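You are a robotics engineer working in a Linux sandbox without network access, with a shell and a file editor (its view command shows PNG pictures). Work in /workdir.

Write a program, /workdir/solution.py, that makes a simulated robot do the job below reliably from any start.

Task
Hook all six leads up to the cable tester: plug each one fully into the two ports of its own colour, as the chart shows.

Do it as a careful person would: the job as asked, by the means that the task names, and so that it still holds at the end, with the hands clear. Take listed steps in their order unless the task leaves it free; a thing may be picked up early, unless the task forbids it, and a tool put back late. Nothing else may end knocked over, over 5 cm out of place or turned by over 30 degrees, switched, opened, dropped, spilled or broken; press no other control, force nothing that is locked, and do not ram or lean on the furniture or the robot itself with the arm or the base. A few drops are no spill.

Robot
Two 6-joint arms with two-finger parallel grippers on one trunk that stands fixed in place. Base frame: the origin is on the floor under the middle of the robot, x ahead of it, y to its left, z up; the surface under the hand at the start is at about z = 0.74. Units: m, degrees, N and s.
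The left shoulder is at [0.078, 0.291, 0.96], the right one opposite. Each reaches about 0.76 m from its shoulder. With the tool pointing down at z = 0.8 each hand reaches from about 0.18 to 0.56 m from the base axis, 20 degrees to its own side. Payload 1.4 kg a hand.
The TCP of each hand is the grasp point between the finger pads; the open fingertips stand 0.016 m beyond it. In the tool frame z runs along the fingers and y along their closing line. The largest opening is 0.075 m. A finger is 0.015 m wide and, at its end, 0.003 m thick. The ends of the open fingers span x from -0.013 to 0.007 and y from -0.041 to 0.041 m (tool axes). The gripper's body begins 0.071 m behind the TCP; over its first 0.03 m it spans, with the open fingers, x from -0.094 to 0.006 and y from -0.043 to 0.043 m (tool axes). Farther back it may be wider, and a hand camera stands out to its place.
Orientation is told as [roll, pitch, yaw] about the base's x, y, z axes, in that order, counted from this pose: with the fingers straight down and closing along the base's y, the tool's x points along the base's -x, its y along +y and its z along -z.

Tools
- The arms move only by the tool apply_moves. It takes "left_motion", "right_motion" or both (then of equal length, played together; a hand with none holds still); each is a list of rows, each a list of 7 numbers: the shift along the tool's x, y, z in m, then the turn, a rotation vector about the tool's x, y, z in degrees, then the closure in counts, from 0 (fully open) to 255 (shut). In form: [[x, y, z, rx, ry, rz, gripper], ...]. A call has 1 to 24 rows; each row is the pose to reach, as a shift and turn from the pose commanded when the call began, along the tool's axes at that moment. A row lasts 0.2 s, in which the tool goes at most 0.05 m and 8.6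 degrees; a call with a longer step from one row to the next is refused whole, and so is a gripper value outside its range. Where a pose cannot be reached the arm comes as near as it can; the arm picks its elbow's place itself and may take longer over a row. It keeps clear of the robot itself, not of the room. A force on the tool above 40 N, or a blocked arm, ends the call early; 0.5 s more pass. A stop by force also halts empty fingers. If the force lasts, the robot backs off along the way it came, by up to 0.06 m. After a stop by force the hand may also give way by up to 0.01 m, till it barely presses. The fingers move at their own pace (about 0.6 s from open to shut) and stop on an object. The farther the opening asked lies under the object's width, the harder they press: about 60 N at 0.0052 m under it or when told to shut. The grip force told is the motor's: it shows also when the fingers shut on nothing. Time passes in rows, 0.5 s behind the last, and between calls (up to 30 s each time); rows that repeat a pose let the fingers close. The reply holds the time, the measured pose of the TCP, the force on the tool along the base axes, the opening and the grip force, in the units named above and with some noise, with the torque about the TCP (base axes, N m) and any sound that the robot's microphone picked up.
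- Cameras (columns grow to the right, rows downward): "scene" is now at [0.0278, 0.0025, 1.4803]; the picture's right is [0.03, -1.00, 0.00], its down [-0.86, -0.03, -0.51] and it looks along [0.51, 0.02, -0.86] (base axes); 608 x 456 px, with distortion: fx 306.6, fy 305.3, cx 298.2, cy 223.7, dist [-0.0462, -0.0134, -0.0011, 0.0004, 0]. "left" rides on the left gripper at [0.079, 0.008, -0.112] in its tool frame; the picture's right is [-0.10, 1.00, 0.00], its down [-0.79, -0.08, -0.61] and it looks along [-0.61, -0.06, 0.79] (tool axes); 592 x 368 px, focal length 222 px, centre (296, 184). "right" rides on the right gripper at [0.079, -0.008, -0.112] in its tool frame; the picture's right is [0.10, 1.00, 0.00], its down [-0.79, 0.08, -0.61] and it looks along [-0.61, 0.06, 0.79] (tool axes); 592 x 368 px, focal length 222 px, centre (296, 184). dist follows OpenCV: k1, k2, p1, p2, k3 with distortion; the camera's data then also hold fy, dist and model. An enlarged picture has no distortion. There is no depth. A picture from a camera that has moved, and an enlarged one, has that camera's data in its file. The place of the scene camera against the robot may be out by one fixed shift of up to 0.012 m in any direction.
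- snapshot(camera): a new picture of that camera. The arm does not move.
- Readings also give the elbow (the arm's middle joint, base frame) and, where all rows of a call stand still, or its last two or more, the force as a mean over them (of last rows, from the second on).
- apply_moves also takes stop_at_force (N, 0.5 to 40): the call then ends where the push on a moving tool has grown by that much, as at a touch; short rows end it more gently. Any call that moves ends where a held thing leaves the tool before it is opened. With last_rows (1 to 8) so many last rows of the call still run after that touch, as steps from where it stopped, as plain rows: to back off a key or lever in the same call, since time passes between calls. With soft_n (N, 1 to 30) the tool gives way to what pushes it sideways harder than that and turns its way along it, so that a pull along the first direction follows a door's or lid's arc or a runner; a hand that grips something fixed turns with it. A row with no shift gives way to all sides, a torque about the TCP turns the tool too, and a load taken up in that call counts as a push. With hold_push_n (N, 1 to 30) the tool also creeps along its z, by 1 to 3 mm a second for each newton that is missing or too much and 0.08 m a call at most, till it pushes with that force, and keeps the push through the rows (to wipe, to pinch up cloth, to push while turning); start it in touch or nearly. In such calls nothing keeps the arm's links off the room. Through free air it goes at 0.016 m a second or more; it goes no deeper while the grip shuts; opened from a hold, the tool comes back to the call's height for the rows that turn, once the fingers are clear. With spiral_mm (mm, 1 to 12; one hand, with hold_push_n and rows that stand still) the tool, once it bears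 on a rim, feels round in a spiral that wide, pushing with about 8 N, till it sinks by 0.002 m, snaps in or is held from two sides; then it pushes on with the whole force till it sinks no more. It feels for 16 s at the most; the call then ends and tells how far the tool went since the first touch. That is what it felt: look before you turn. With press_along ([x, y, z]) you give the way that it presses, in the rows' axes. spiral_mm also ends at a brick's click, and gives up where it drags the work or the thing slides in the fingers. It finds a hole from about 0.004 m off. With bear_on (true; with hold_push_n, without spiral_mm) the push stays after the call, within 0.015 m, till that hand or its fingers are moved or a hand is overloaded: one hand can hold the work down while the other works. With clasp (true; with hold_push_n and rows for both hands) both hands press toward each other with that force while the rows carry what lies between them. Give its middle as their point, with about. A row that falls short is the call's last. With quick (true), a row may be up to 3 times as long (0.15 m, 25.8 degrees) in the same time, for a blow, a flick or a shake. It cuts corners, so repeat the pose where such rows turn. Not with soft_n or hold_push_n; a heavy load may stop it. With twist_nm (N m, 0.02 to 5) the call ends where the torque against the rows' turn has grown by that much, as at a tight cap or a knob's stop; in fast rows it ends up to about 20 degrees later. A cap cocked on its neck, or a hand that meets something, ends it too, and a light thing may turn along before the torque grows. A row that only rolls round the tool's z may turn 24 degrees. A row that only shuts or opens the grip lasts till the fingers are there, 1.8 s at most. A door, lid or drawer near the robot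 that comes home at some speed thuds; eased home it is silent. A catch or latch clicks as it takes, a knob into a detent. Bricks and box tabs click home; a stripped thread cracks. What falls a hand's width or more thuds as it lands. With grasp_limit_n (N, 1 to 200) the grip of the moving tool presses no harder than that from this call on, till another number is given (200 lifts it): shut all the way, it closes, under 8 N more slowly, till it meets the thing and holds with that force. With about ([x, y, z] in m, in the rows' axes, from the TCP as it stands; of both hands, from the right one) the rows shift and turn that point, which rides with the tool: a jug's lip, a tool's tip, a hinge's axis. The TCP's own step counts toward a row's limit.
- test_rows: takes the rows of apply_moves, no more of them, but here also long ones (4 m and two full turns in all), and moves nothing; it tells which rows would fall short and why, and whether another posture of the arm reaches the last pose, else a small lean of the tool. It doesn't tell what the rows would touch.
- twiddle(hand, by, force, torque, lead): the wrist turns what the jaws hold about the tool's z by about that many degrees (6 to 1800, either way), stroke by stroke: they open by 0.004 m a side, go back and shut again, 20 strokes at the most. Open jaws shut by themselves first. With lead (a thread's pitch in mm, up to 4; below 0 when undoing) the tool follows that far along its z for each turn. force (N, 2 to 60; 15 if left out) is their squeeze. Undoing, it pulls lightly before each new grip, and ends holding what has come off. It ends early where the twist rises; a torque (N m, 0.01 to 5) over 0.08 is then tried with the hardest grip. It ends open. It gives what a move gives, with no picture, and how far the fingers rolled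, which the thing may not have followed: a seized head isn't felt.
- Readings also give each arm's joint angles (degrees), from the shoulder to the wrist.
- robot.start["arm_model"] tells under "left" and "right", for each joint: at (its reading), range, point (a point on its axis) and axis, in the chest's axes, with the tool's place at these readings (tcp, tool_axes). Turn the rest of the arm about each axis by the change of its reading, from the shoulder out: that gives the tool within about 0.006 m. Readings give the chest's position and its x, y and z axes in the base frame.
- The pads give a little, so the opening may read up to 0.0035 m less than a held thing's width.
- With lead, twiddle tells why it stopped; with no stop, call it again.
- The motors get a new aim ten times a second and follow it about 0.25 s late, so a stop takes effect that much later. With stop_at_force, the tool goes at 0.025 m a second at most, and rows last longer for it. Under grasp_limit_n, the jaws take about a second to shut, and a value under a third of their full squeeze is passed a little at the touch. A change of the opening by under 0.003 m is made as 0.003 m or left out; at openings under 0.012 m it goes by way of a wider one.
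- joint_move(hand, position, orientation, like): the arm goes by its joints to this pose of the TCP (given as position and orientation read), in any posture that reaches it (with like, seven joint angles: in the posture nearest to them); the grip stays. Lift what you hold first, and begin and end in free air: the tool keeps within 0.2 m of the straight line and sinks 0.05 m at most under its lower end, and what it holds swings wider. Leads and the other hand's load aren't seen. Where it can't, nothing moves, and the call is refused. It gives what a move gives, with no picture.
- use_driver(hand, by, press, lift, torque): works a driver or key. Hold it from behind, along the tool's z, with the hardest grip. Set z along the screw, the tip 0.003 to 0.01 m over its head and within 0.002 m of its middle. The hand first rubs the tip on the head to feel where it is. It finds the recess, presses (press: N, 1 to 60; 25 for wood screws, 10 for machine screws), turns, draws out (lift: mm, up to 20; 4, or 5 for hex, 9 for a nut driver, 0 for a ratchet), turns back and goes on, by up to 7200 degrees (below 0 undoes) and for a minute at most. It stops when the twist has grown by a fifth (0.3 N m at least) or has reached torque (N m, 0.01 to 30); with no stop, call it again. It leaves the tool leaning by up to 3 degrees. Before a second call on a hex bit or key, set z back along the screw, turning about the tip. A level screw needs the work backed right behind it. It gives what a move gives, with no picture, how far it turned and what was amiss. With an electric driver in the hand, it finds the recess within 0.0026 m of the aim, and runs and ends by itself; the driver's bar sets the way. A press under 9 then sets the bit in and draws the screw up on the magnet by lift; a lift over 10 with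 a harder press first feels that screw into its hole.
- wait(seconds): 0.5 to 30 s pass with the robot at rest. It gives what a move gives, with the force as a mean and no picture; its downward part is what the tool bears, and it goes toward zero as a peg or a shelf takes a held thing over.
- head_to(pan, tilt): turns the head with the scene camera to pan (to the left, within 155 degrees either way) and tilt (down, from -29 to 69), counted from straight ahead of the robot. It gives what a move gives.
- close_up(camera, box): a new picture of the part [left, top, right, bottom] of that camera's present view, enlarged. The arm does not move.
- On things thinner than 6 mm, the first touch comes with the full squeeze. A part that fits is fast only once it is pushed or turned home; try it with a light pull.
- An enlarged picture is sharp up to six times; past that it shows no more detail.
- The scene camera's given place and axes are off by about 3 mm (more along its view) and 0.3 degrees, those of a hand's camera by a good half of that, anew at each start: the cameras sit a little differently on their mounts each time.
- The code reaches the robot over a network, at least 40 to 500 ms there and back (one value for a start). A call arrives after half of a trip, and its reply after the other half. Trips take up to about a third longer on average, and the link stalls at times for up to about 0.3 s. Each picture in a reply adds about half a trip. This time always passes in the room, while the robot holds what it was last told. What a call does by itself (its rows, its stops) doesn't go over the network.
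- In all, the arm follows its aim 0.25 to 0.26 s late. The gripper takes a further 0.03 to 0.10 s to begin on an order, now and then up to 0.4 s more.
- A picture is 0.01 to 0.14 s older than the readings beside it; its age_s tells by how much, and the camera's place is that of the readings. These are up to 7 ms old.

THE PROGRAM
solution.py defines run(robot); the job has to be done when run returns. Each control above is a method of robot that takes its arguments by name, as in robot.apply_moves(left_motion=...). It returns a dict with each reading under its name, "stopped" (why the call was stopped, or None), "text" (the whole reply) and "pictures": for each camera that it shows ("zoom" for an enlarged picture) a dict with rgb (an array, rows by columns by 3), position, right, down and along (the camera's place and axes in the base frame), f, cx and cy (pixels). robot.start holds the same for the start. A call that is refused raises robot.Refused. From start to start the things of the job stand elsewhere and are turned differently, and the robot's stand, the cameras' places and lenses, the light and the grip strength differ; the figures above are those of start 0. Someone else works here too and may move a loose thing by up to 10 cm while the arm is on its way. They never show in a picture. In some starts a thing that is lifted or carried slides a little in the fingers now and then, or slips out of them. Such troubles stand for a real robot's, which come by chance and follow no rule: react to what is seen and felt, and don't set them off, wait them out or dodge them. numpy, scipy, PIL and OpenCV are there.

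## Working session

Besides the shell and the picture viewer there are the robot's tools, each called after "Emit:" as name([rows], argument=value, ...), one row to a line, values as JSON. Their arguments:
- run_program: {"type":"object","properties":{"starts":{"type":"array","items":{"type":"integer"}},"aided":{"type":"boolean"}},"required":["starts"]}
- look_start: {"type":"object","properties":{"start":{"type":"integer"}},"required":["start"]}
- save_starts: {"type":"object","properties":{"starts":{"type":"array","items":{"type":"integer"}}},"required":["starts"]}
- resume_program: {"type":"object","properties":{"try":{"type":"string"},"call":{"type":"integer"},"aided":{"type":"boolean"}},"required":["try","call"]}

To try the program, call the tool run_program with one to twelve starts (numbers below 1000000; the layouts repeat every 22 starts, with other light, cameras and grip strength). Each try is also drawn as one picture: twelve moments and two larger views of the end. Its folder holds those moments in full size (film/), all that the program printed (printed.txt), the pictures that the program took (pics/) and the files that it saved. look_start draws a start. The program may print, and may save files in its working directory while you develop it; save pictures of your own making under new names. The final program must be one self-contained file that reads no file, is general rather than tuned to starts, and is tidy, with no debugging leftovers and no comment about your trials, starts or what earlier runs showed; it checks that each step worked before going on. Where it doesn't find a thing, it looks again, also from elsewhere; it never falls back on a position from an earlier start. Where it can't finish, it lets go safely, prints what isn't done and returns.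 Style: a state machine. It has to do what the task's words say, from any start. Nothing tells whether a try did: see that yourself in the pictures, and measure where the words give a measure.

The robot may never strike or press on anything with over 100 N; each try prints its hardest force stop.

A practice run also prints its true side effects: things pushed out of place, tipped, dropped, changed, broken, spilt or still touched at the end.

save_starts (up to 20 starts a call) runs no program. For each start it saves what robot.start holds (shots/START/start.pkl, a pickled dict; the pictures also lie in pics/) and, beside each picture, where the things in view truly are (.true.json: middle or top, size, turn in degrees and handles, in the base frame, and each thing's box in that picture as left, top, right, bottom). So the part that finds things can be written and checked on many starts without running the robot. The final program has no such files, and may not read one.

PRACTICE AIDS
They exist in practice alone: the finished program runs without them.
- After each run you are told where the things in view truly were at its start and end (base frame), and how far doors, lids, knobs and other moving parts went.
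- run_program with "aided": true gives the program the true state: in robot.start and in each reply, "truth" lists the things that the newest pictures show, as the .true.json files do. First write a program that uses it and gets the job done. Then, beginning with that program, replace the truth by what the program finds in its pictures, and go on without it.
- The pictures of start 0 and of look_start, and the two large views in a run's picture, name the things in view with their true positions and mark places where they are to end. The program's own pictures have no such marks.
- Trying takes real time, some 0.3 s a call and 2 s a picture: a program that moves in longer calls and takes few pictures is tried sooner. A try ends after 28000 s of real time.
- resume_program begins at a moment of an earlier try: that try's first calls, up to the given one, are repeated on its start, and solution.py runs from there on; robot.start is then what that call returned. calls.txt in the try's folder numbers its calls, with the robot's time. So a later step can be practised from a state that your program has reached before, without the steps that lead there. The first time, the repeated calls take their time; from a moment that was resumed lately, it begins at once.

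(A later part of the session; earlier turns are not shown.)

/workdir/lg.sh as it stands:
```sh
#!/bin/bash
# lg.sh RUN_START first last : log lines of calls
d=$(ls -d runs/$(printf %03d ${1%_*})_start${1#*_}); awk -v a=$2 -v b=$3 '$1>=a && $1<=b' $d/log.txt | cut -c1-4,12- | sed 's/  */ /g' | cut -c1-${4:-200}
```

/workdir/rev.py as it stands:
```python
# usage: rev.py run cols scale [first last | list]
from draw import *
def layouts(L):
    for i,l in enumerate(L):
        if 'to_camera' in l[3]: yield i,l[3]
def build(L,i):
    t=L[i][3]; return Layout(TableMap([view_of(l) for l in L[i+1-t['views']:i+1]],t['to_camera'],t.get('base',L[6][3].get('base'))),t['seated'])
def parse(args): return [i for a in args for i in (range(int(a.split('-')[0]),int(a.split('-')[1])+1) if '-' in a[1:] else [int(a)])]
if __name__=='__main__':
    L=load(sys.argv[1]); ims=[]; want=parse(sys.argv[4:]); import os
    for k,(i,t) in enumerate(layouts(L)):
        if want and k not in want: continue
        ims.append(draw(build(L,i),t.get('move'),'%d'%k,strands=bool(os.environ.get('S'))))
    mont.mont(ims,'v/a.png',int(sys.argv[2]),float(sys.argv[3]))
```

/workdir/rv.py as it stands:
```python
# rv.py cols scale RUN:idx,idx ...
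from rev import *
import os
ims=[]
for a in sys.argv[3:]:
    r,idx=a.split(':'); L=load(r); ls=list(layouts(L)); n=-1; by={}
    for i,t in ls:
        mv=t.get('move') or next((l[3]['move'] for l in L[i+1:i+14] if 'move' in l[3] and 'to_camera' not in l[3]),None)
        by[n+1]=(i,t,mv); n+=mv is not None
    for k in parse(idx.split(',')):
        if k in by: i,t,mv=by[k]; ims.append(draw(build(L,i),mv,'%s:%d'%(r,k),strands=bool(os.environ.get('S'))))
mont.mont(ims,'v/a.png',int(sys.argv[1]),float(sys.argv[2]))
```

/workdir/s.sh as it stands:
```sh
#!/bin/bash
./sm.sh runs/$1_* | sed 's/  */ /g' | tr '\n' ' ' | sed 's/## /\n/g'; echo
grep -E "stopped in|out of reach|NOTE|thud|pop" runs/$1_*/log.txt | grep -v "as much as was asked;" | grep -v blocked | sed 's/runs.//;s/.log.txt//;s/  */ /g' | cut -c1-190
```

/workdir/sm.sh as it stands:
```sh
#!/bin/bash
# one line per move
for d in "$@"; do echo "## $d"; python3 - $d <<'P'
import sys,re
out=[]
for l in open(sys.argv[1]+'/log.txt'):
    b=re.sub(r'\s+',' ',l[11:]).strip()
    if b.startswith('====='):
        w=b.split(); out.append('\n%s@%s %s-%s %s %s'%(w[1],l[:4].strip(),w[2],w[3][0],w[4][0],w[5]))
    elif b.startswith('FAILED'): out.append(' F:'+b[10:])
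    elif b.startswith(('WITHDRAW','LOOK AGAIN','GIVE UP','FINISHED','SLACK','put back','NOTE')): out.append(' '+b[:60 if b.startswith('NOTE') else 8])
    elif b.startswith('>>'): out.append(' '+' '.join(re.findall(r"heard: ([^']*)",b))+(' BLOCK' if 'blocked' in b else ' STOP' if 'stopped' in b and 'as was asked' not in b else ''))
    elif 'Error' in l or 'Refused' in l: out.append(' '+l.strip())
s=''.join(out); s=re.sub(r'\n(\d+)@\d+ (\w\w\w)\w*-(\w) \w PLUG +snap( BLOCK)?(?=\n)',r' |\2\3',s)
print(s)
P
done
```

Emit:
run_program(starts=[88,154,176,157,159,161,162,163,164,165,166,170])

```text
start 88: the program ran to its end; ended at 992 s after 582 calls; force stops 0; side effects: none; picture: runs/031_start88/film.png
truly, at the start (base frame, m): white lead middle [0.341, 0.076, 0.743]; white plug middle [0.49, 0.124, 0.747], turned -81.0 degrees; white plug middle [0.501, 0.073, 0.747], turned -87.0 degrees; yellow lead middle [0.359, 0.368, 0.742]; yellow plug middle [0.507, 0.377, 0.746], turned -97.0 degrees; yellow plug middle [0.501, 0.326, 0.746], turned -97.0 degrees; green lead middle [0.34, -0.122, 0.743]; green plug middle [0.485, -0.103, 0.746], turned -93.0 degrees; green plug middle [0.48, -0.154, 0.746], turned -96.0 degrees; blue lead middle [0.329, 0.268, 0.742]; blue plug middle [0.473, 0.241, 0.747], turned -111.0 degrees; blue plug middle [0.455, 0.192, 0.747], turned -111.0 degrees; red lead middle [0.324, 0.037, 0.743]; red plug middle [0.467, 0.021, 0.746], turned -109.0 degrees; red plug middle [0.457, -0.03, 0.746], turned -104.0 degrees; black lead middle [0.324, -0.186, 0.743]
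truly, at the end (base frame, m): white lead middle [0.427, -0.057, 0.757]; white plug middle [0.547, 0.112, 0.782], turned -90.0 degrees; white plug middle [0.547, -0.238, 0.782], turned -90.0 degrees; yellow lead middle [0.432, 0.03, 0.765]; yellow plug middle [0.542, 0.202, 0.782], turned -90.0 degrees; yellow plug middle [0.542, -0.148, 0.782], turned -90.0 degrees; green lead middle [0.438, -0.007, 0.762]; green plug middle [0.54, 0.157, 0.782], turned -89.0 degrees; green plug middle [0.54, -0.192, 0.782], turned -90.0 degrees; blue lead middle [0.436, 0.127, 0.758]; blue plug middle [0.541, 0.292, 0.782], turned -89.0 degrees; blue plug middle [0.541, -0.057, 0.782], turned -92.0 degrees; red lead middle [0.43, 0.16, 0.756]; red plug middle [0.538, 0.337, 0.781], turned -88.0 degrees; red plug middle [0.538, -0.013, 0.781], turned -90.0 degrees; black lead middle [0.427, 0.063, 0.764]
All six leads are hooked up.
real 1837 cpu 52

start 154: the program ran to its end; ended at 902 s after 717 calls; force stops 0; side effects: none; picture: runs/031_start154/film.png
truly, at the start (base frame, m): white lead middle [0.341, 0.076, 0.743]; white plug middle [0.49, 0.124, 0.747], turned -81.0 degrees; white plug middle [0.501, 0.073, 0.747], turned -87.0 degrees; yellow lead middle [0.359, 0.368, 0.742]; yellow plug middle [0.507, 0.377, 0.746], turned -97.0 degrees; yellow plug middle [0.501, 0.326, 0.746], turned -97.0 degrees; green lead middle [0.34, -0.122, 0.743]; green plug middle [0.485, -0.103, 0.746], turned -93.0 degrees; green plug middle [0.48, -0.154, 0.746], turned -96.0 degrees; blue lead middle [0.329, 0.268, 0.742]; blue plug middle [0.473, 0.241, 0.747], turned -111.0 degrees; blue plug middle [0.455, 0.192, 0.747], turned -111.0 degrees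; red lead middle [0.324, 0.037, 0.743]; red plug middle [0.467, 0.021, 0.746], turned -109.0 degrees; red plug middle [0.457, -0.03, 0.746], turned -104.0 degrees; black lead middle [0.324, -0.186, 0.743]
truly, at the end (base frame, m): white lead middle [0.485, -0.013, 0.779]; white plug middle [0.547, 0.112, 0.782], turned -90.0 degrees; white plug middle [0.547, -0.237, 0.782], turned -91.0 degrees; yellow lead middle [0.431, 0.034, 0.763]; yellow plug middle [0.542, 0.202, 0.782], turned -89.0 degrees; yellow plug middle [0.542, -0.148, 0.782], turned -90.0 degrees; green lead middle [0.437, -0.004, 0.757]; green plug middle [0.54, 0.157, 0.782], turned -89.0 degrees; green plug middle [0.54, -0.192, 0.782], turned -89.0 degrees; blue lead middle [0.434, 0.115, 0.754]; blue plug middle [0.541, 0.292, 0.782], turned -88.0 degrees; blue plug middle [0.541, -0.057, 0.782], turned -92.0 degrees; red lead middle [0.465, 0.132, 0.767]; red plug middle [0.538, 0.336, 0.782], turned -86.0 degrees; red plug middle [0.538, -0.012, 0.781], turned -91.0 degrees; black lead middle [0.43, 0.068, 0.765]
All six leads are hooked up.
real 2275 cpu 66

start 176: the program ran to its end; ended at 933 s after 566 calls; force stops 0; side effects: none; picture: runs/031_start176/film.png
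truly, at the start (base frame, m): white lead middle [0.341, 0.076, 0.743]; white plug middle [0.49, 0.124, 0.747], turned -81.0 degrees; white plug middle [0.501, 0.073, 0.747], turned -87.0 degrees; yellow lead middle [0.359, 0.368, 0.742]; yellow plug middle [0.507, 0.377, 0.746], turned -97.0 degrees; yellow plug middle [0.501, 0.326, 0.746], turned -97.0 degrees; green lead middle [0.34, -0.122, 0.743]; green plug middle [0.485, -0.103, 0.746], turned -93.0 degrees; green plug middle [0.48, -0.154, 0.746], turned -96.0 degrees; blue lead middle [0.329, 0.268, 0.742]; blue plug middle [0.473, 0.241, 0.747], turned -111.0 degrees; blue plug middle [0.455, 0.192, 0.747], turned -111.0 degrees; red lead middle [0.324, 0.037, 0.743]; red plug middle [0.467, 0.021, 0.746], turned -109.0 degrees; red plug middle [0.457, -0.03, 0.746], turned -104.0 degrees; black lead middle [0.324, -0.186, 0.743]
truly, at the end (base frame, m): white lead middle [0.428, -0.059, 0.756]; white plug middle [0.547, 0.112, 0.782], turned -90.0 degrees; white plug middle [0.547, -0.238, 0.782], turned -90.0 degrees; yellow lead middle [0.431, 0.033, 0.762]; yellow plug middle [0.542, 0.202, 0.782], turned -90.0 degrees; yellow plug middle [0.542, -0.148, 0.782], turned -90.0 degrees; green lead middle [0.432, -0.014, 0.76]; green plug middle [0.54, 0.157, 0.782], turned -90.0 degrees; green plug middle [0.54, -0.192, 0.782], turned -91.0 degrees; blue lead middle [0.436, 0.123, 0.758]; blue plug middle [0.542, 0.292, 0.782], turned -90.0 degrees; blue plug middle [0.541, -0.058, 0.782], turned -91.0 degrees; red lead middle [0.43, 0.159, 0.754]; red plug middle [0.538, 0.337, 0.781], turned -89.0 degrees; red plug middle [0.538, -0.012, 0.782], turned -91.0 degrees; black lead middle [0.432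, 0.069, 0.764]
All six leads are hooked up.
real 1717 cpu 51

start 157: the program ran to its end; ended at 657 s after 529 calls; force stops 0; side effects: none; picture: runs/031_start157/film.png
truly, at the start (base frame, m): white lead middle [0.356, 0.058, 0.742]; white plug middle [0.514, 0.061, 0.747], turned -98.0 degrees; white plug middle [0.507, 0.009, 0.747], turned -98.0 degrees; yellow lead middle [0.354, 0.206, 0.744]; yellow plug middle [0.471, 0.293, 0.746], turned -68.0 degrees; yellow plug middle [0.498, 0.248, 0.746], turned -66.0 degrees; green lead middle [0.287, -0.192, 0.744]; green plug middle [0.428, -0.14, 0.746], turned -76.0 degrees; green plug middle [0.428, -0.192, 0.746], turned -85.0 degrees; blue lead middle [0.344, 0.206, 0.744]; blue plug middle [0.488, 0.179, 0.747], turned -107.0 degrees; blue plug middle [0.47, 0.13, 0.747], turned -108.0 degrees; red lead middle [0.369, -0.069, 0.742]; red plug middle [0.513, -0.044, 0.746], turned -90.0 degrees; red plug middle [0.513, -0.096, 0.746], turned -90.0 degrees; black lead middle [0.319, -0.236, 0.742]
truly, at the end (base frame, m): white lead middle [0.428, -0.113, 0.758]; white plug middle [0.547, 0.062, 0.782], turned -90.0 degrees; white plug middle [0.547, -0.288, 0.782], turned -90.0 degrees; yellow lead middle [0.434, -0.016, 0.761]; yellow plug middle [0.542, 0.152, 0.782], turned -90.0 degrees; yellow plug middle [0.542, -0.198, 0.782], turned -90.0 degrees; green lead middle [0.432, -0.068, 0.761]; green plug middle [0.54, 0.107, 0.782], turned -90.0 degrees; green plug middle [0.539, -0.242, 0.782], turned -91.0 degrees; blue lead middle [0.434, 0.071, 0.759]; blue plug middle [0.541, 0.242, 0.782], turned -89.0 degrees; blue plug middle [0.541, -0.108, 0.782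], turned -90.0 degrees; red lead middle [0.43, 0.106, 0.758]; red plug middle [0.538, 0.287, 0.782], turned -88.0 degrees; red plug middle [0.538, -0.063, 0.782], turned -90.0 degrees; black lead middle [0.427, 0.015, 0.763]
All six leads are hooked up.
real 1413 cpu 46

start 159: the program ran to its end; ended at 700 s after 510 calls; force stops 0; side effects: none; picture: runs/031_start159/film.png
truly, at the start (base frame, m): white lead middle [0.34, 0.132, 0.743]; white plug middle [0.501, 0.092, 0.747], turned -112.0 degrees; white plug middle [0.464, 0.046, 0.747], turned -107.0 degrees; yellow lead middle [0.322, 0.376, 0.742]; yellow plug middle [0.47, 0.368, 0.746], turned -103.0 degrees; yellow plug middle [0.458, 0.317, 0.746], turned -103.0 degrees; green lead middle [0.364, -0.238, 0.742]; green plug middle [0.5, -0.185, 0.746], turned -79.0 degrees; green plug middle [0.51, -0.236, 0.746], turned -79.0 degrees; blue lead middle [0.339, 0.118, 0.744]; blue plug middle [0.459, 0.201, 0.747], turned -66.0 degrees; blue plug middle [0.482, 0.158, 0.748], turned -60.0 degrees; red lead middle [0.326, -0.089, 0.742]; red plug middle [0.467, -0.05, 0.746], turned -85.0 degrees; red plug middle [0.472, -0.102, 0.746], turned -85.0 degrees; black lead middle [0.323, -0.345, 0.742]
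truly, at the end (base frame, m): white lead middle [0.431, -0.098, 0.759]; white plug middle [0.547, 0.062, 0.782], turned -90.0 degrees; white plug middle [0.547, -0.288, 0.782], turned -90.0 degrees; yellow lead middle [0.433, -0.015, 0.763]; yellow plug middle [0.542, 0.152, 0.782], turned -90.0 degrees; yellow plug middle [0.542, -0.197, 0.782], turned -91.0 degrees; green lead middle [0.432, -0.07, 0.76]; green plug middle [0.54, 0.107, 0.782], turned -90.0 degrees; green plug middle [0.539, -0.243, 0.782], turned -90.0 degrees; blue lead middle [0.432, 0.07, 0.759]; blue plug middle [0.542, 0.242, 0.782], turned -90.0 degrees; blue plug middle [0.541, -0.107, 0.782], turned -91.0 degrees; red lead middle [0.435, 0.094, 0.759]; red plug middle [0.539, 0.287, 0.782], turned -90.0 degrees; red plug middle [0.538, -0.063, 0.782], turned -90.0 degrees; black lead middle [0.427, 0.015, 0.763]
All six leads are hooked up.
real 1322 cpu 50

start 161: the program ran to its end; ended at 1022 s after 841 calls; force stops 0; side effects: none; picture: runs/031_start161/film.png
truly, at the start (base frame, m): white lead middle [0.303, 0.037, 0.744]; white plug middle [0.436, 0.122, 0.747], turned -68.0 degrees; white plug middle [0.451, 0.089, 0.747], turned -65.0 degrees; yellow lead middle [0.343, 0.427, 0.742]; yellow plug middle [0.472, 0.355, 0.746], turned -129.0 degrees; yellow plug middle [0.44, 0.315, 0.746], turned -129.0 degrees; green lead middle [0.366, -0.184, 0.744]; green plug middle [0.506, -0.142, 0.746], turned -84.0 degrees; green plug middle [0.51, -0.194, 0.746], turned -84.0 degrees; blue lead middle [0.342, 0.221, 0.742]; blue plug middle [0.487, 0.247, 0.747], turned -90.0 degrees; blue plug middle [0.487, 0.195, 0.747], turned -90.0 degrees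; red lead middle [0.317, 0.003, 0.744]; red plug middle [0.466, 0.016, 0.746], turned -92.0 degrees; red plug middle [0.456, -0.034, 0.746], turned -92.0 degrees; black lead middle [0.297, -0.249, 0.744]
truly, at the end (base frame, m): white lead middle [0.454, -0.043, 0.763]; white plug middle [0.547, 0.112, 0.782], turned -90.0 degrees; white plug middle [0.547, -0.237, 0.782], turned -91.0 degrees; yellow lead middle [0.432, 0.028, 0.762]; yellow plug middle [0.542, 0.202, 0.782], turned -90.0 degrees; yellow plug middle [0.542, -0.147, 0.782], turned -91.0 degrees; green lead middle [0.432, -0.013, 0.756]; green plug middle [0.539, 0.157, 0.782], turned -88.0 degrees; green plug middle [0.54, -0.192, 0.782], turned -91.0 degrees; blue lead middle [0.447, 0.09, 0.758]; blue plug middle [0.541, 0.292, 0.782], turned -88.0 degrees; blue plug middle [0.541, -0.058, 0.782], turned -89.0 degrees; red lead middle [0.475, 0.115, 0.771]; red plug middle [0.539, 0.337, 0.782], turned -89.0 degrees; red plug middle [0.538, -0.013, 0.782], turned -89.0 degrees; black lead middle [0.428, 0.072, 0.76]
All six leads are hooked up.
real 2326 cpu 85

start 162: the program ran to its end; ended at 759 s after 522 calls; force stops 0; side effects: none; picture: runs/031_start162/film.png
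truly, at the start (base frame, m): white lead middle [0.331, 0.014, 0.744]; white plug middle [0.489, -0.007, 0.747], turned -104.0 degrees; white plug middle [0.471, -0.057, 0.747], turned -105.0 degrees; yellow lead middle [0.307, 0.215, 0.742]; yellow plug middle [0.454, 0.23, 0.746], turned -95.0 degrees; yellow plug middle [0.45, 0.178, 0.746], turned -95.0 degrees; green lead middle [0.342, -0.239, 0.742]; green plug middle [0.479, -0.288, 0.746], turned -120.0 degrees; green plug middle [0.453, -0.333, 0.746], turned -120.0 degrees; blue lead middle [0.352, -0.011, 0.743]; blue plug middle [0.45, 0.093, 0.747], turned -60.0 degrees; blue plug middle [0.487, 0.054, 0.747], turned -55.0 degrees; red lead middle [0.31, -0.132, 0.742]; red plug middle [0.457, -0.127, 0.746], turned -98.0 degrees; red plug middle [0.449, -0.178, 0.746], turned -98.0 degrees; black lead middle [0.404, -0.451, 0.742]
truly, at the end (base frame, m): white lead middle [0.431, -0.195, 0.758]; white plug middle [0.547, -0.038, 0.782], turned -90.0 degrees; white plug middle [0.547, -0.388, 0.782], turned -90.0 degrees; yellow lead middle [0.433, -0.115, 0.762]; yellow plug middle [0.542, 0.052, 0.782], turned -90.0 degrees; yellow plug middle [0.542, -0.298, 0.782], turned -90.0 degrees; green lead middle [0.432, -0.168, 0.759]; green plug middle [0.54, 0.007, 0.782], turned -90.0 degrees; green plug middle [0.54, -0.343, 0.782], turned -91.0 degrees; blue lead middle [0.433, -0.032, 0.758]; blue plug middle [0.541, 0.142, 0.782], turned -90.0 degrees; blue plug middle [0.541, -0.207, 0.782], turned -91.0 degrees; red lead middle [0.438, -0.006, 0.758]; red plug middle [0.538, 0.187, 0.782], turned -89.0 degrees; red plug middle [0.538, -0.163, 0.782], turned -89.0 degrees; black lead middle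 [0.427, -0.085, 0.763]
All six leads are hooked up.
real 1433 cpu 50

start 163: the program ran to its end; ended at 758 s after 601 calls; force stops 0; side effects: none; picture: runs/031_start163/film.png
truly, at the start (base frame, m): white lead middle [0.312, 0.049, 0.742]; white plug middle [0.467, 0.08, 0.747], turned -88.0 degrees; white plug middle [0.469, 0.028, 0.747], turned -88.0 degrees; yellow lead middle [0.343, 0.334, 0.743]; yellow plug middle [0.482, 0.383, 0.746], turned -85.0 degrees; yellow plug middle [0.491, 0.333, 0.746], turned -81.0 degrees; green lead middle [0.305, -0.149, 0.742]; green plug middle [0.45, -0.135, 0.746], turned -95.0 degrees; green plug middle [0.445, -0.187, 0.746], turned -95.0 degrees; blue lead middle [0.374, 0.29, 0.744]; blue plug middle [0.499, 0.214, 0.747], turned -130.0 degrees; blue plug middle [0.466, 0.174, 0.747], turned -132.0 degrees; red lead middle [0.33, -0.027, 0.742]; red plug middle [0.476, -0.012, 0.746], turned -94.0 degrees; red plug middle [0.472, -0.064, 0.746], turned -94.0 degrees; black lead middle [0.334, -0.251, 0.742]
truly, at the end (base frame, m): white lead middle [0.427, -0.112, 0.758]; white plug middle [0.547, 0.062, 0.782], turned -90.0 degrees; white plug middle [0.547, -0.288, 0.782], turned -90.0 degrees; yellow lead middle [0.434, -0.022, 0.764]; yellow plug middle [0.542, 0.152, 0.782], turned -90.0 degrees; yellow plug middle [0.542, -0.198, 0.782], turned -90.0 degrees; green lead middle [0.432, -0.068, 0.762]; green plug middle [0.54, 0.107, 0.782], turned -90.0 degrees; green plug middle [0.54, -0.243, 0.782], turned -90.0 degrees; blue lead middle [0.432, 0.068, 0.76]; blue plug middle [0.542, 0.242, 0.782], turned -90.0 degrees; blue plug middle [0.541, -0.107,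 0.782], turned -90.0 degrees; red lead middle [0.436, 0.089, 0.761]; red plug middle [0.538, 0.287, 0.782], turned -90.0 degrees; red plug middle [0.538, -0.062, 0.781], turned -91.0 degrees; black lead middle [0.427, 0.017, 0.762]
All six leads are hooked up.
real 1491 cpu 53

start 164: the program ran to its end; ended at 821 s after 567 calls; force stops 0; side effects: none; picture: runs/031_start164/film.png
truly, at the start (base frame, m): white lead middle [0.326, -0.037, 0.742]; white plug middle [0.481, -0.074, 0.747], turned -113.0 degrees; white plug middle [0.461, -0.121, 0.747], turned -113.0 degrees; yellow lead middle [0.342, 0.217, 0.742]; yellow plug middle [0.49, 0.228, 0.746], turned -96.0 degrees; yellow plug middle [0.484, 0.176, 0.746], turned -96.0 degrees; green lead middle [0.318, -0.418, 0.745]; green plug middle [0.424, -0.319, 0.747], turned -59.0 degrees; green plug middle [0.452, -0.362, 0.747], turned -60.0 degrees; blue lead middle [0.307, 0.021, 0.744]; blue plug middle [0.446, 0.07, 0.747], turned -81.0 degrees; blue plug middle [0.454, 0.019, 0.747], turned -81.0 degrees; red lead middle [0.331, -0.281, 0.744]; red plug middle [0.445, -0.183, 0.746], turned -60.0 degrees; red plug middle [0.464, -0.232, 0.746], turned -64.0 degrees; black lead middle [0.36, -0.397, 0.743]
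truly, at the end (base frame, m): white lead middle [0.445, -0.232, 0.761]; white plug middle [0.547, -0.088, 0.782], turned -90.0 degrees; white plug middle [0.547, -0.438, 0.782], turned -90.0 degrees; yellow lead middle [0.433, -0.166, 0.762]; yellow plug middle [0.542, 0.002, 0.782], turned -90.0 degrees; yellow plug middle [0.542, -0.348, 0.782], turned -91.0 degrees; green lead middle [0.433, -0.217, 0.759]; green plug middle [0.54, -0.043, 0.782], turned -90.0 degrees; green plug middle [0.54, -0.393, 0.782], turned -90.0 degrees; blue lead middle [0.433, -0.083, 0.759]; blue plug middle [0.541, 0.092, 0.782], turned -90.0 degrees; blue plug middle [0.541, -0.257, 0.782], turned -90.0 degrees; red lead middle [0.451, -0.077, 0.764]; red plug middle [0.538, 0.136, 0.782], turned -86.0 degrees; red plug middle [0.538, -0.213, 0.782], turned -89.0 degrees; black lead middle [0.427, -0.135, 0.761]
All six leads are hooked up.
real 1601 cpu 59

start 165: the program ran to its end; ended at 906 s after 575 calls; force stops 0; side effects: none; picture: runs/031_start165/film.png
truly, at the start (base frame, m): white lead middle [0.336, 0.065, 0.742]; white plug middle [0.495, 0.057, 0.747], turned -102.0 degrees; white plug middle [0.484, 0.006, 0.747], turned -102.0 degrees; yellow lead middle [0.291, 0.333, 0.743]; yellow plug middle [0.439, 0.324, 0.746], turned -105.0 degrees; yellow plug middle [0.426, 0.276, 0.747], turned -105.0 degrees; green lead middle [0.29, -0.193, 0.742]; green plug middle [0.43, -0.154, 0.746], turned -84.0 degrees; green plug middle [0.435, -0.205, 0.746], turned -84.0 degrees; blue lead middle [0.325, 0.292, 0.744]; blue plug middle [0.468, 0.224, 0.747], turned -124.0 degrees; blue plug middle [0.416, 0.194, 0.747], turned -114.0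 degrees; red lead middle [0.366, -0.081, 0.742]; red plug middle [0.512, -0.067, 0.746], turned -95.0 degrees; red plug middle [0.508, -0.119, 0.746], turned -95.0 degrees; black lead middle [0.392, -0.428, 0.742]
truly, at the end (base frame, m): white lead middle [0.448, -0.082, 0.76]; white plug middle [0.547, 0.062, 0.782], turned -90.0 degrees; white plug middle [0.547, -0.287, 0.782], turned -91.0 degrees; yellow lead middle [0.435, -0.03, 0.766]; yellow plug middle [0.542, -0.198, 0.782], turned 90.0 degrees; yellow plug middle [0.542, 0.152, 0.782], turned 90.0 degrees; green lead middle [0.433, -0.067, 0.758]; green plug middle [0.54, 0.107, 0.782], turned -89.0 degrees; green plug middle [0.54, -0.243, 0.782], turned -91.0 degrees; blue lead middle [0.436, 0.066, 0.758]; blue plug middle [0.542, 0.242, 0.782], turned -89.0 degrees; blue plug middle [0.541, -0.108, 0.782], turned -90.0 degrees; red lead middle [0.448, 0.081, 0.761]; red plug middle [0.538, 0.287, 0.782], turned -89.0 degrees; red plug middle [0.538, -0.063, 0.781], turned -90.0 degrees; black lead middle [0.428, 0.022, 0.762]
All six leads are hooked up.
real 1816 cpu 59

start 166: the program ran to its end; ended at 882 s after 573 calls; force stops 0; side effects: none; picture: runs/031_start166/film.png
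truly, at the start (base frame, m): white lead middle [0.319, -0.032, 0.746]; white plug middle [0.454, 0.067, 0.747], turned -60.0 degrees; white plug middle [0.462, 0.01, 0.747], turned -62.0 degrees; yellow lead middle [0.357, 0.208, 0.742]; yellow plug middle [0.467, 0.306, 0.746], turned -62.0 degrees; yellow plug middle [0.495, 0.261, 0.746], turned -60.0 degrees; green lead middle [0.327, -0.083, 0.745]; green plug middle [0.463, -0.134, 0.746], turned -118.0 degrees; green plug middle [0.438, -0.178, 0.746], turned -120.0 degrees; blue lead middle [0.315, 0.24, 0.744]; blue plug middle [0.458, 0.211, 0.747], turned -105.0 degrees; blue plug middle [0.444, 0.167, 0.748], turned -114.0 degrees; red lead middle [0.359, -0.057, 0.744]; red plug middle [0.504, -0.031, 0.746], turned -87.0 degrees; red plug middle [0.502, -0.083, 0.746], turned -90.0 degrees; black lead middle [0.336, -0.289, 0.742]
truly, at the end (base frame, m): white lead middle [0.427, -0.1, 0.76]; white plug middle [0.547, 0.062, 0.782], turned -90.0 degrees; white plug middle [0.547, -0.288, 0.782], turned -90.0 degrees; yellow lead middle [0.433, -0.015, 0.763]; yellow plug middle [0.542, 0.152, 0.782], turned -90.0 degrees; yellow plug middle [0.542, -0.198, 0.782], turned -91.0 degrees; green lead middle [0.433, -0.07, 0.76]; green plug middle [0.54, 0.107, 0.782], turned -90.0 degrees; green plug middle [0.54, -0.243, 0.782], turned -90.0 degrees; blue lead middle [0.433, 0.07, 0.761]; blue plug middle [0.541, 0.242, 0.782], turned -90.0 degrees; blue plug middle [0.541, -0.107, 0.782], turned -90.0 degrees; red lead middle [0.432, 0.101, 0.756]; red plug middle [0.538, 0.287, 0.782], turned -89.0 degrees; red plug middle [0.538, -0.063, 0.782], turned -90.0 degrees; black lead middle [0.427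, 0.015, 0.764]
All six leads are hooked up.
real 1664 cpu 47

start 170: the program ran to its end; ended at 1038 s after 619 calls; force stops 0; side effects: none; picture: runs/031_start170/film.png
truly, at the start (base frame, m): white lead middle [0.305, 0.084, 0.742]; white plug middle [0.464, 0.077, 0.747], turned -102.0 degrees; white plug middle [0.453, 0.026, 0.747], turned -102.0 degrees; yellow lead middle [0.293, 0.327, 0.742]; yellow plug middle [0.44, 0.315, 0.746], turned -105.0 degrees; yellow plug middle [0.427, 0.264, 0.746], turned -105.0 degrees; green lead middle [0.323, -0.083, 0.744]; green plug middle [0.451, -0.15, 0.746], turned -125.0 degrees; green plug middle [0.421, -0.191, 0.746], turned -130.0 degrees; blue lead middle [0.345, 0.237, 0.742]; blue plug middle [0.491, 0.221, 0.747], turned -106.0 degrees; blue plug middle [0.476, 0.171, 0.747], turned -106.0 degrees; red lead middle [0.317, -0.095, 0.744]; red plug middle [0.458, -0.05, 0.746], turned -84.0 degrees; red plug middle [0.461, -0.1, 0.747], turned -87.0 degrees; black lead middle [0.33, -0.256, 0.742]
truly, at the end (base frame, m): white lead middle [0.427, -0.113, 0.758]; white plug middle [0.547, 0.062, 0.782], turned -90.0 degrees; white plug middle [0.547, -0.288, 0.782], turned -90.0 degrees; yellow lead middle [0.468, -0.026, 0.769]; yellow plug middle [0.542, 0.152, 0.782], turned -89.0 degrees; yellow plug middle [0.542, -0.198, 0.782], turned -91.0 degrees; green lead middle [0.464, -0.068, 0.767]; green plug middle [0.54, 0.107, 0.782], turned 91.0 degrees; green plug middle [0.54, -0.242, 0.782], turned 89.0 degrees; blue lead middle [0.433, 0.07, 0.762]; blue plug middle [0.542, 0.242, 0.782], turned -90.0 degrees; blue plug middle [0.541, -0.107, 0.782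], turned -90.0 degrees; red lead middle [0.43, 0.111, 0.757]; red plug middle [0.539, 0.287, 0.782], turned -90.0 degrees; red plug middle [0.538, -0.062, 0.782], turned -91.0 degrees; black lead middle [0.428, 0.022, 0.762]
All six leads are hooked up.
real 1834 cpu 57
```

```bash
cd /workdir && cp solution.py old/solution_031.py && cp -r src old/src_v7 && ./s.sh 031 | sed -E 's/\|[a-z]{3}[SR] ?/./g' | cut -c1-1000; grep -h -i "hardest" runs/031_*/printed.txt | head; ls runs/031_start161; for d in runs/031_*; do echo -n "${d##*start}:$(grep -c ===== $d/log.txt) "; done
```

```text
runs/031_start154  ...3@125 green-S r PEEL 4@144 green-R r PLUG WITHDRAW snap ...8@302 red-S r TUG F:take_cable 9@318 red-S r TUG 10@335 red-S r TUG 11@351 red-S r TUG 12@368 red-S r SLIDE 13@386 red-S r SLIDE F:take_plug 14@403 red-S l TUG  15@419 red-S l TUG 16@435 black-S r LIFT ..19@518 yellow-R l LIFT ..22@599 red-S r SLIDE 23@616 red-S r SLIDE 24@634 red-S l SLIDE .26@695 red-R r RESEAT FINISHED 
runs/031_start157  .1@63 red-S r LIFT ...5@181 yellow-S l PEEL .7@234 red-S l PLUG WITHDRAW snap ..10@341 black-S r TUG  11@357 yellow-R l LIFT ..14@439 black-S r LIFT .16@493 black-S l PLUG snap FINISHED 
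runs/031_start159  0@25 red-S r LIFT ...4@139 white-R l PEEL ....9@290 green-S r LIFT .11@342 yellow-R l LIFT ..14@422 black-S r LIFT .16@474 black-S l PLUG snap FINISHED 
runs/031_start161  0@25 white-R l LIFT .2@81 red-S r LIFT .4@135 blue-S l PLUG WITHDRAW snap 5@186 green-S r PEEL  6@205 green-R r PLUG WITHDRAW snap 7@250 red-S r SLIDE F:take_plug 8@265 red-S r SLIDE F:take_plug ..11@344 red-S r SLIDE F:take_plug 12@359 white-R r PLUG F:take_plug 13@374 red-S r SLIDE F:take_plug 14@390 white-R r PLUG F:take_plug 15@405 red-S r TUG .17@458 red-S r TUG  18@474 red-S r TUG  19@490 red-S l SLIDE F:take_plug 20@507 black-S r LIFT ..23@589 yellow-R l LIFT ..26@672 red-S r TUG 27@688 red-S r SLIDE 28@705 red-S r TUG  29@721 red-S r SLIDE 30@738 red-S r SLIDE pop .32@800 red-S l PLUG snap FINISHED 
runs/031_start162  ...3@115 white-S r PEEL 4@134 white-S r PLUG F:take_plug .....10@321 yellow-R l LIFT ..13@405 black-S r LIFT .15@457 black-S r LIFT 16@477 black-S l PLUG snap FINISHED 
runs/031_start163  ...3@123 green-R r PLUG WITHDRAW snap 4@180 yellow-R l PEEL ..7@265 blue-R r PLUG BLOCK BLOCK BLOCK BLOCK NOTE flush? 14.45 [-6. -0. 0.5 0. 0. 0. ] WITHDRAW snap .9@367 black-S r TUG  10@383 yellow-R l LIFT .12@433 yellow-R l LIFT .14@483 black-S r LIFT ..17@579 red-S l RESEAT FINISHED 
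runs/031_start164  ....4@159 black-R r PEEL  5@178 black-S r PEEL  6@198 red-S r LIFT ..9@285 blue-R l TUG .11@332 green-S r TUG .13@380 yellow-R l LIFT ..16@463 black-S r LIFT .18@515 black-S r TUG  19@531 black-S r PLUG snap FINISHED 
runs/031_start165  .1@59 red-S r LIFT ...5@182 yellow-S l PEEL  6@202 yellow-S l PEEL  7@221 yellow-R l PEEL ...11@340 blue-R l TUG  12@356 blue-R l LIFT ...16@471 black-S r LIFT .18@523 black-S r TUG  19@539 black-S l PLUG snap FINISHED 
runs/031_start166  ...3@125 green-S r PEEL ..6@220 red-S r TUG ...10@337 black-S r TUG  11@353 yellow-R r TUG 12@369 yellow-R r TUG 13@385 yellow-R l LIFT ..16@466 black-S r LIFT 17@486 black-R r TUG .19@534 black-S l PLUG snap BLOCK FINISHED 
runs/031_start170  0@25 red-S r LIFT ...4@143 green-S r PEEL ..7@230 red-S l TUG ...11@344 blue-R l SLIDE .13@393 yellow-R l SLIDE 14@410 yellow-R l SLIDE 15@427 yellow-R l SLIDE 16@444 yellow-R l SLIDE 17@461 yellow-R l SLIDE .19@514 black-S r TUG  20@530 black-S r LIFT .22@582 black-S l PLUG snap FINISHED 
runs/031_start176  ...3@121 green-S r PEEL 4@140 green-R l TUG 5@156 green-R r TUG ..8@236 black-R r PEEL ...12@357 yellow-R l TUG  13@373 black-S r LIFT ..16@460 yellow-R l LIFT .18@510 yellow-R r PLUG F:gauge put back  19@533 yellow-R r PLUG snap FINISHED 
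runs/031_start88  ...3@123 green-S r PEEL ....8@275 green-S r SLIDE .10@324 black-R r SLIDE 11@341 yellow-R l TUG  12@357 black-S l SLIDE 13@374 black-S l SLIDE 14@391 yellow-R l LIFT ..17@475 black-S r LIFT .19@529 black-S r TUG  20@545 black-S l PLUG snap FINISHED 
031_start161: 748 921.8 >> ['heard: pop']
031_start163: 297 375.5 NOTE flush? 14.45 [-6. -0. 0.5 0. 0. 0. ]
calls.txt
film
film.png
log.pkl
log.txt
pics
printed.txt
solution.py
154:27 157:17 159:17 161:33 162:17 163:18 164:20 165:20 166:20 170:23 176:20 88:21 
```

View /workdir/runs/031_start161/film.png

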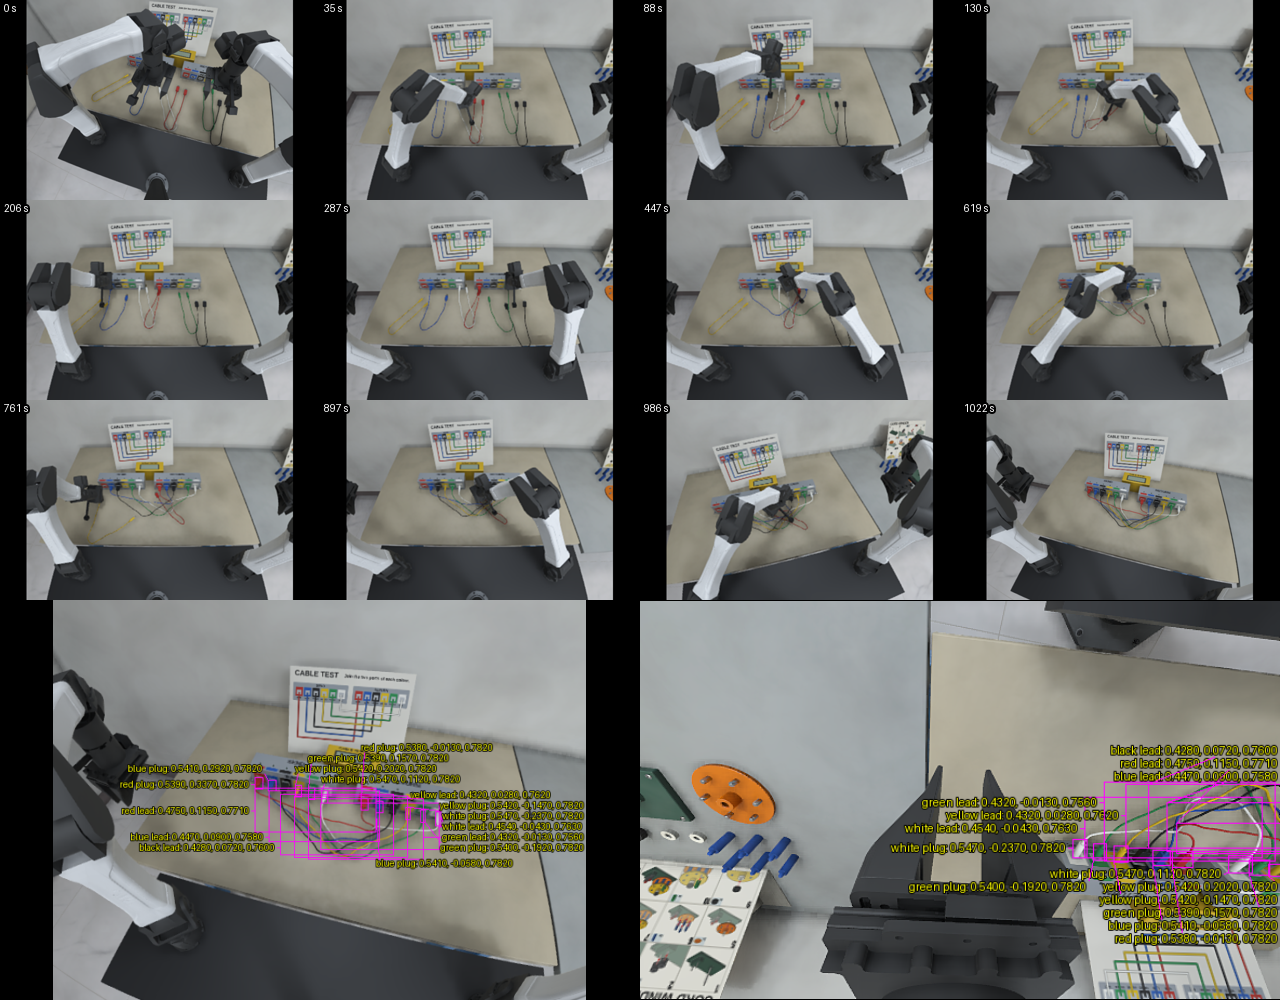

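```bash
cd /workdir && for d in runs/031_*; do echo -n "${d##*start}: "; grep " gap " $d/log.txt | grep -v regrip | tail -12 | awk '{printf "%s%s %s ", substr($4,1,3), substr($5,1,1), $6}'; echo; done; grep -E "gap red|regrip|RESEAT" runs/031_start154/log.txt runs/031_start163/log.txt | sed 's/runs.//;s/.log.txt//;s/  */ /g' | cut -c1-130; python3 rv.py 4 0.5 31_161:4,5,6,7,9,11,13,15,17,20,26,30 31_154:4,5,6,7,8,10,12,14
```

```text
154: blaR -0.13 blaS 0.12 bluR 1.57 bluS 1.06 greR -1.07 greS -0.74 redR 1.52 redS 1.21 whiR -0.24 whiS -0.22 yelR -0.31 yelS -0.07 
157: blaR -0.02 blaS -0.36 bluR 0.33 bluS 0.61 greR -0.49 greS -0.64 redR 1.02 redS 1.04 whiR -0.25 whiS -0.40 yelR -0.35 yelS -0.02 
159: blaR -0.13 blaS -0.22 bluR 1.15 bluS 0.80 greR -0.54 greS -0.90 redR 0.98 redS 0.71 whiR -0.34 whiS -0.33 yelR -0.28 yelS -0.23 
161: blaR -0.09 blaS 0.22 bluR 1.12 bluS 1.18 greR -0.81 greS -0.30 redR 1.34 redS 0.88 whiR -0.31 whiS -0.26 yelR -0.24 yelS -0.11 
162: blaR -0.02 blaS -0.29 bluR -0.51 bluS 0.85 greR -0.60 greS -0.70 redR 1.08 redS 0.86 whiR -0.22 whiS -0.25 yelR -0.41 yelS -0.18 
163: blaR 0.01 blaS -0.23 bluR 0.91 bluS 0.95 greR -0.73 greS -0.77 redR 1.62 redS 0.89 whiR -0.33 whiS -0.19 yelR -0.23 yelS -0.15 
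164: blaR -0.16 blaS -0.46 bluR 0.89 bluS 0.90 greR -0.85 greS -0.94 redR 1.19 redS 1.59 whiR -0.25 whiS -0.35 yelR -0.17 yelS -0.18 
165: blaR -0.12 blaS -0.28 bluR 1.30 bluS 0.86 greR -0.69 greS -0.76 redR 1.11 redS 0.72 whiR -0.29 whiS -0.32 yelR -0.27 yelS -0.10 
166: blaR -0.10 blaS -0.33 bluR 0.74 bluS 0.93 greR -0.71 greS -0.87 redR 0.86 redS 0.82 whiR -0.24 whiS -0.27 yelR -0.04 yelS -0.05 
170: blaR -0.03 blaS -0.17 bluR 0.68 bluS 0.67 greR -0.56 greS -0.45 redR 1.22 redS 0.72 whiR -0.22 whiS -0.16 yelR -0.31 yelS -0.05 
176: blaR -0.04 blaS -0.07 bluR 0.40 bluS 0.49 greR -0.55 greS -0.76 redR 1.23 redS 1.53 whiR -0.24 whiS -0.15 yelR -0.37 yelS 0.01 
88: blaR -0.29 blaS -0.53 bluR 1.47 bluS 0.88 greR -0.51 greS -0.53 redR 1.06 redS 1.20 whiR -0.20 whiS -0.13 yelR -0.22 yelS -0.21 
031_start154: 687 870.1 gap red RETURN 2.27 0.97
031_start154: 687 870.1 gap red SEND 0.95 0.90
031_start154: 691 873.0 gap red RETURN 2.30 1.00
031_start154: 691 873.0 gap red SEND 1.09 0.88
031_start154: 695 876.0 gap red RETURN 2.21 0.99
031_start154: 695 876.0 gap red SEND 1.10 0.91
031_start154: 695 876.0 ===== 26 red RETURN right RESEAT [-20.2 -62.5 0. ] [-0. 0.] 
031_start154: 704 889.8 regrip [-0. 1.1 0.5 0.5 -0. -0.5] gap 1.21 width 16.70
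031_start154: 717 901.3 gap red RETURN 1.52 1.00
031_start154: 717 901.3 gap red SEND 1.21 0.89
031_start163: 571 727.1 gap red RETURN 1.68 0.99
031_start163: 571 727.1 gap red SEND 2.58 0.95
031_start163: 575 730.0 gap red RETURN 1.61 0.99
031_start163: 575 730.0 gap red SEND 2.68 0.92
031_start163: 579 733.0 gap red RETURN 1.56 1.00
031_start163: 579 733.0 gap red SEND 2.56 0.96
031_start163: 579 733.0 ===== 17 red SEND left RESEAT [-20.6 287.5 0. ] [-0. 0.] 
031_start163: 588 745.7 regrip [ 1.3 0.7 0.9 0.2 -0.2 -0.1] gap 1.56 width 17.00
031_start163: 601 756.9 gap red RETURN 1.62 0.99
031_start163: 601 756.9 gap red SEND 0.89 0.94
```

View /workdir/v/a.png

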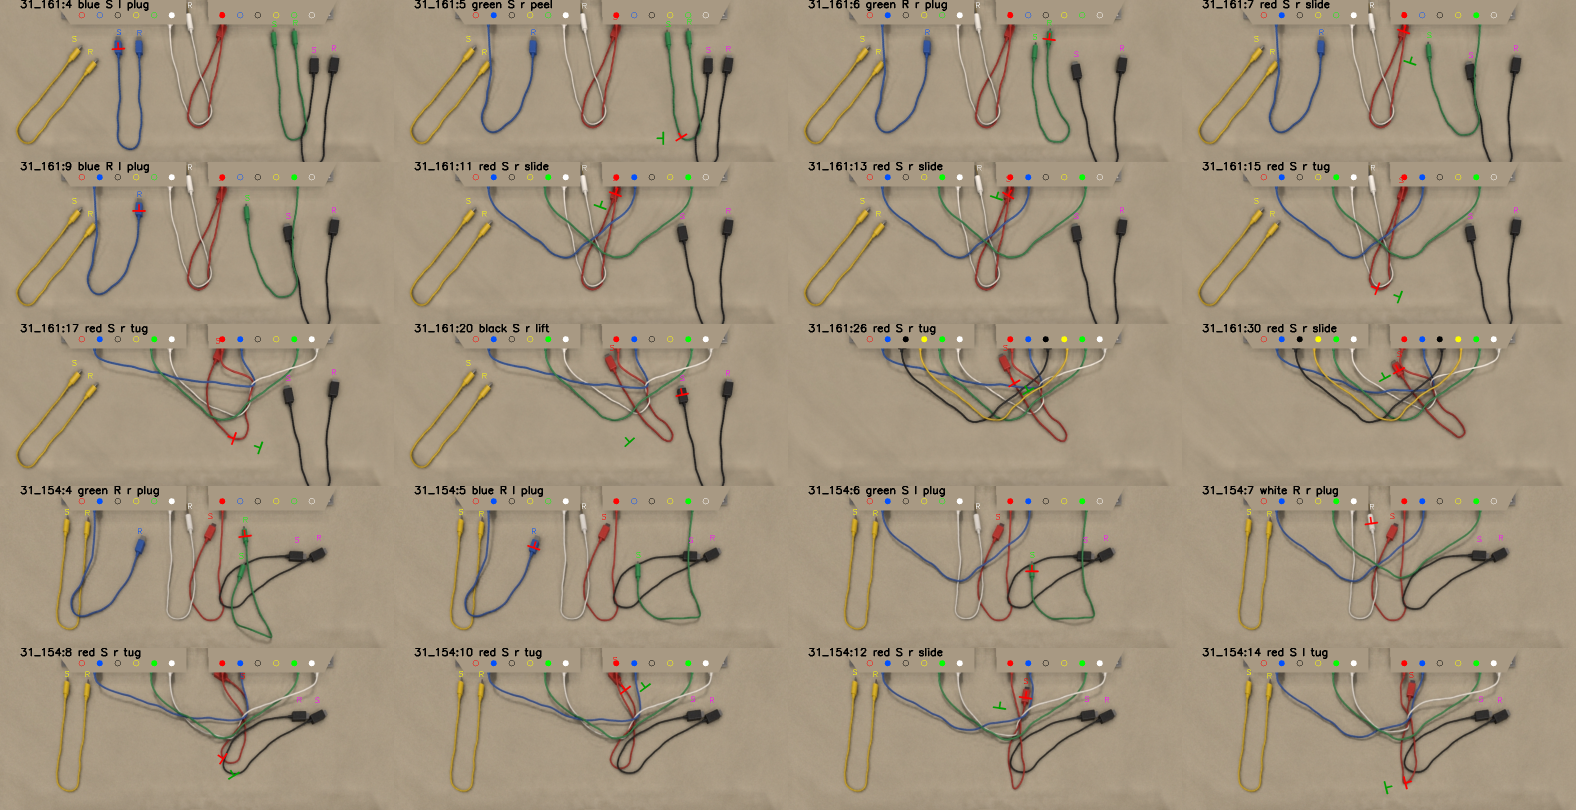

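```bash
cd /workdir && ./lg.sh 31_161 250 281 150 | grep -v "stopped in row"; grep ranks runs/031_start154/log.txt | sed -n 4,8p | cut -c12-150;  grep ranks runs/031_start88/log.txt | sed -n 4,8p | cut -c12-150; python3 rv.py 4 0.5 31_161:0,1,2,3 28_95:2,3,4,7,8,9,10,11 25_51:2,3,4,7
```

```text
 250 ranks red-S! 2.0 blu-R 2.5 gre-S 2.5 whi-R! 3.6 bla-S! 5.0 yel-R 5.9 yel-S 12.0 bla-R 12.0
 250 ===== 7 red SEND right SLIDE [-28.2 -60.8 -18.5] [-0. 0.] [-106.6 -76.7 -18.5]
 255 sight [-2.5 -1.4 -0.9 -0.3 0.1 -3.9] 0.96
 258 light 19.80 15.90
 258 shut [-0.2 0.5 -0.4 0. 0.2 0.5] width 19.80 18.00 15.90
 258 FAILED in take_plug
 265 ranks red-S! 2.5 blu-R 2.5 gre-S 2.5 whi-R 3.1 bla-S! 5.0 yel-R 5.9 yel-S 12.0 bla-R 12.0
 265 ===== 8 red SEND right SLIDE [-28.1 -60.3 -18.5] [-0. 0.] [-106.4 -76.3 -18.5]
 270 sight [-2.5 -1.8 -0.9 -0.3 -0.1 -4.2] 0.98
 273 light 19.60 15.90
 273 shut [ 0.8 -0.2 -1. -0.1 -0.4 -0. ] width 19.60 18.00 15.90
 273 FAILED in take_plug
 280 ranks blu-R 2.5 gre-S 2.5 red-S! 3.0 whi-R 3.1 bla-S! 5.0 yel-R 5.9 yel-S 12.0 bla-R 12.0
 280 ===== 9 blue RETURN left PLUG [-71.8 145.5 0. ] [-0. 0.] 
   ranks gre-R 0.9 gre-S 0.9 red-S 1.6 blu-R 2.5 whi-R 3.1 bla-S 5.9 yel-R 6.0 bla-R 12.0 yel-S 12.0
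   ranks gre-R 0.2 blu-R 2.5 whi-R 3.0 red-S 3.1 bla-S! 5.0 yel-R 6.0 gre-S 6.2 bla-R 12.0 yel-S 12.0
   ranks blu-R 2.5 gre-S 2.5 whi-R 3.0 red-S 3.1 bla-S! 5.0 yel-R 6.0 bla-R 12.0 yel-S 12.0
   ranks gre-S 2.5 whi-R 3.0 red-S 3.1 bla-S! 5.0 yel-R 6.0 bla-R 11.9 yel-S 12.0
   ranks whi-R 3.0 red-S 3.1 bla-S! 5.0 yel-R 6.0 bla-R 12.0 yel-S 12.0
   ranks gre-S 0.9 gre-R 0.9 red-S 1.6 blu-R 2.5 whi-R 3.1 bla-S 5.9 yel-R 6.0 bla-R 12.0 yel-S 12.0
   ranks gre-R 0.2 red-S 1.6 gre-S! 1.8 blu-R 2.5 whi-R 2.9 bla-S 5.9 yel-R 6.0 bla-R 12.0 yel-S 12.0
   ranks red-S 1.6 blu-R 2.5 whi-R 2.9 gre-S! 3.0 bla-S! 5.0 yel-R 6.0 bla-R 12.0 yel-S 12.0
   ranks whi-R 1.4 blu-R 2.5 gre-S! 3.0 bla-S! 5.0 yel-R! 5.0 bla-R 12.0 yel-S 12.0
   ranks blu-R 2.5 gre-S! 3.0 bla-S! 5.0 yel-R! 5.0 bla-R 12.0 yel-S 12.0
```

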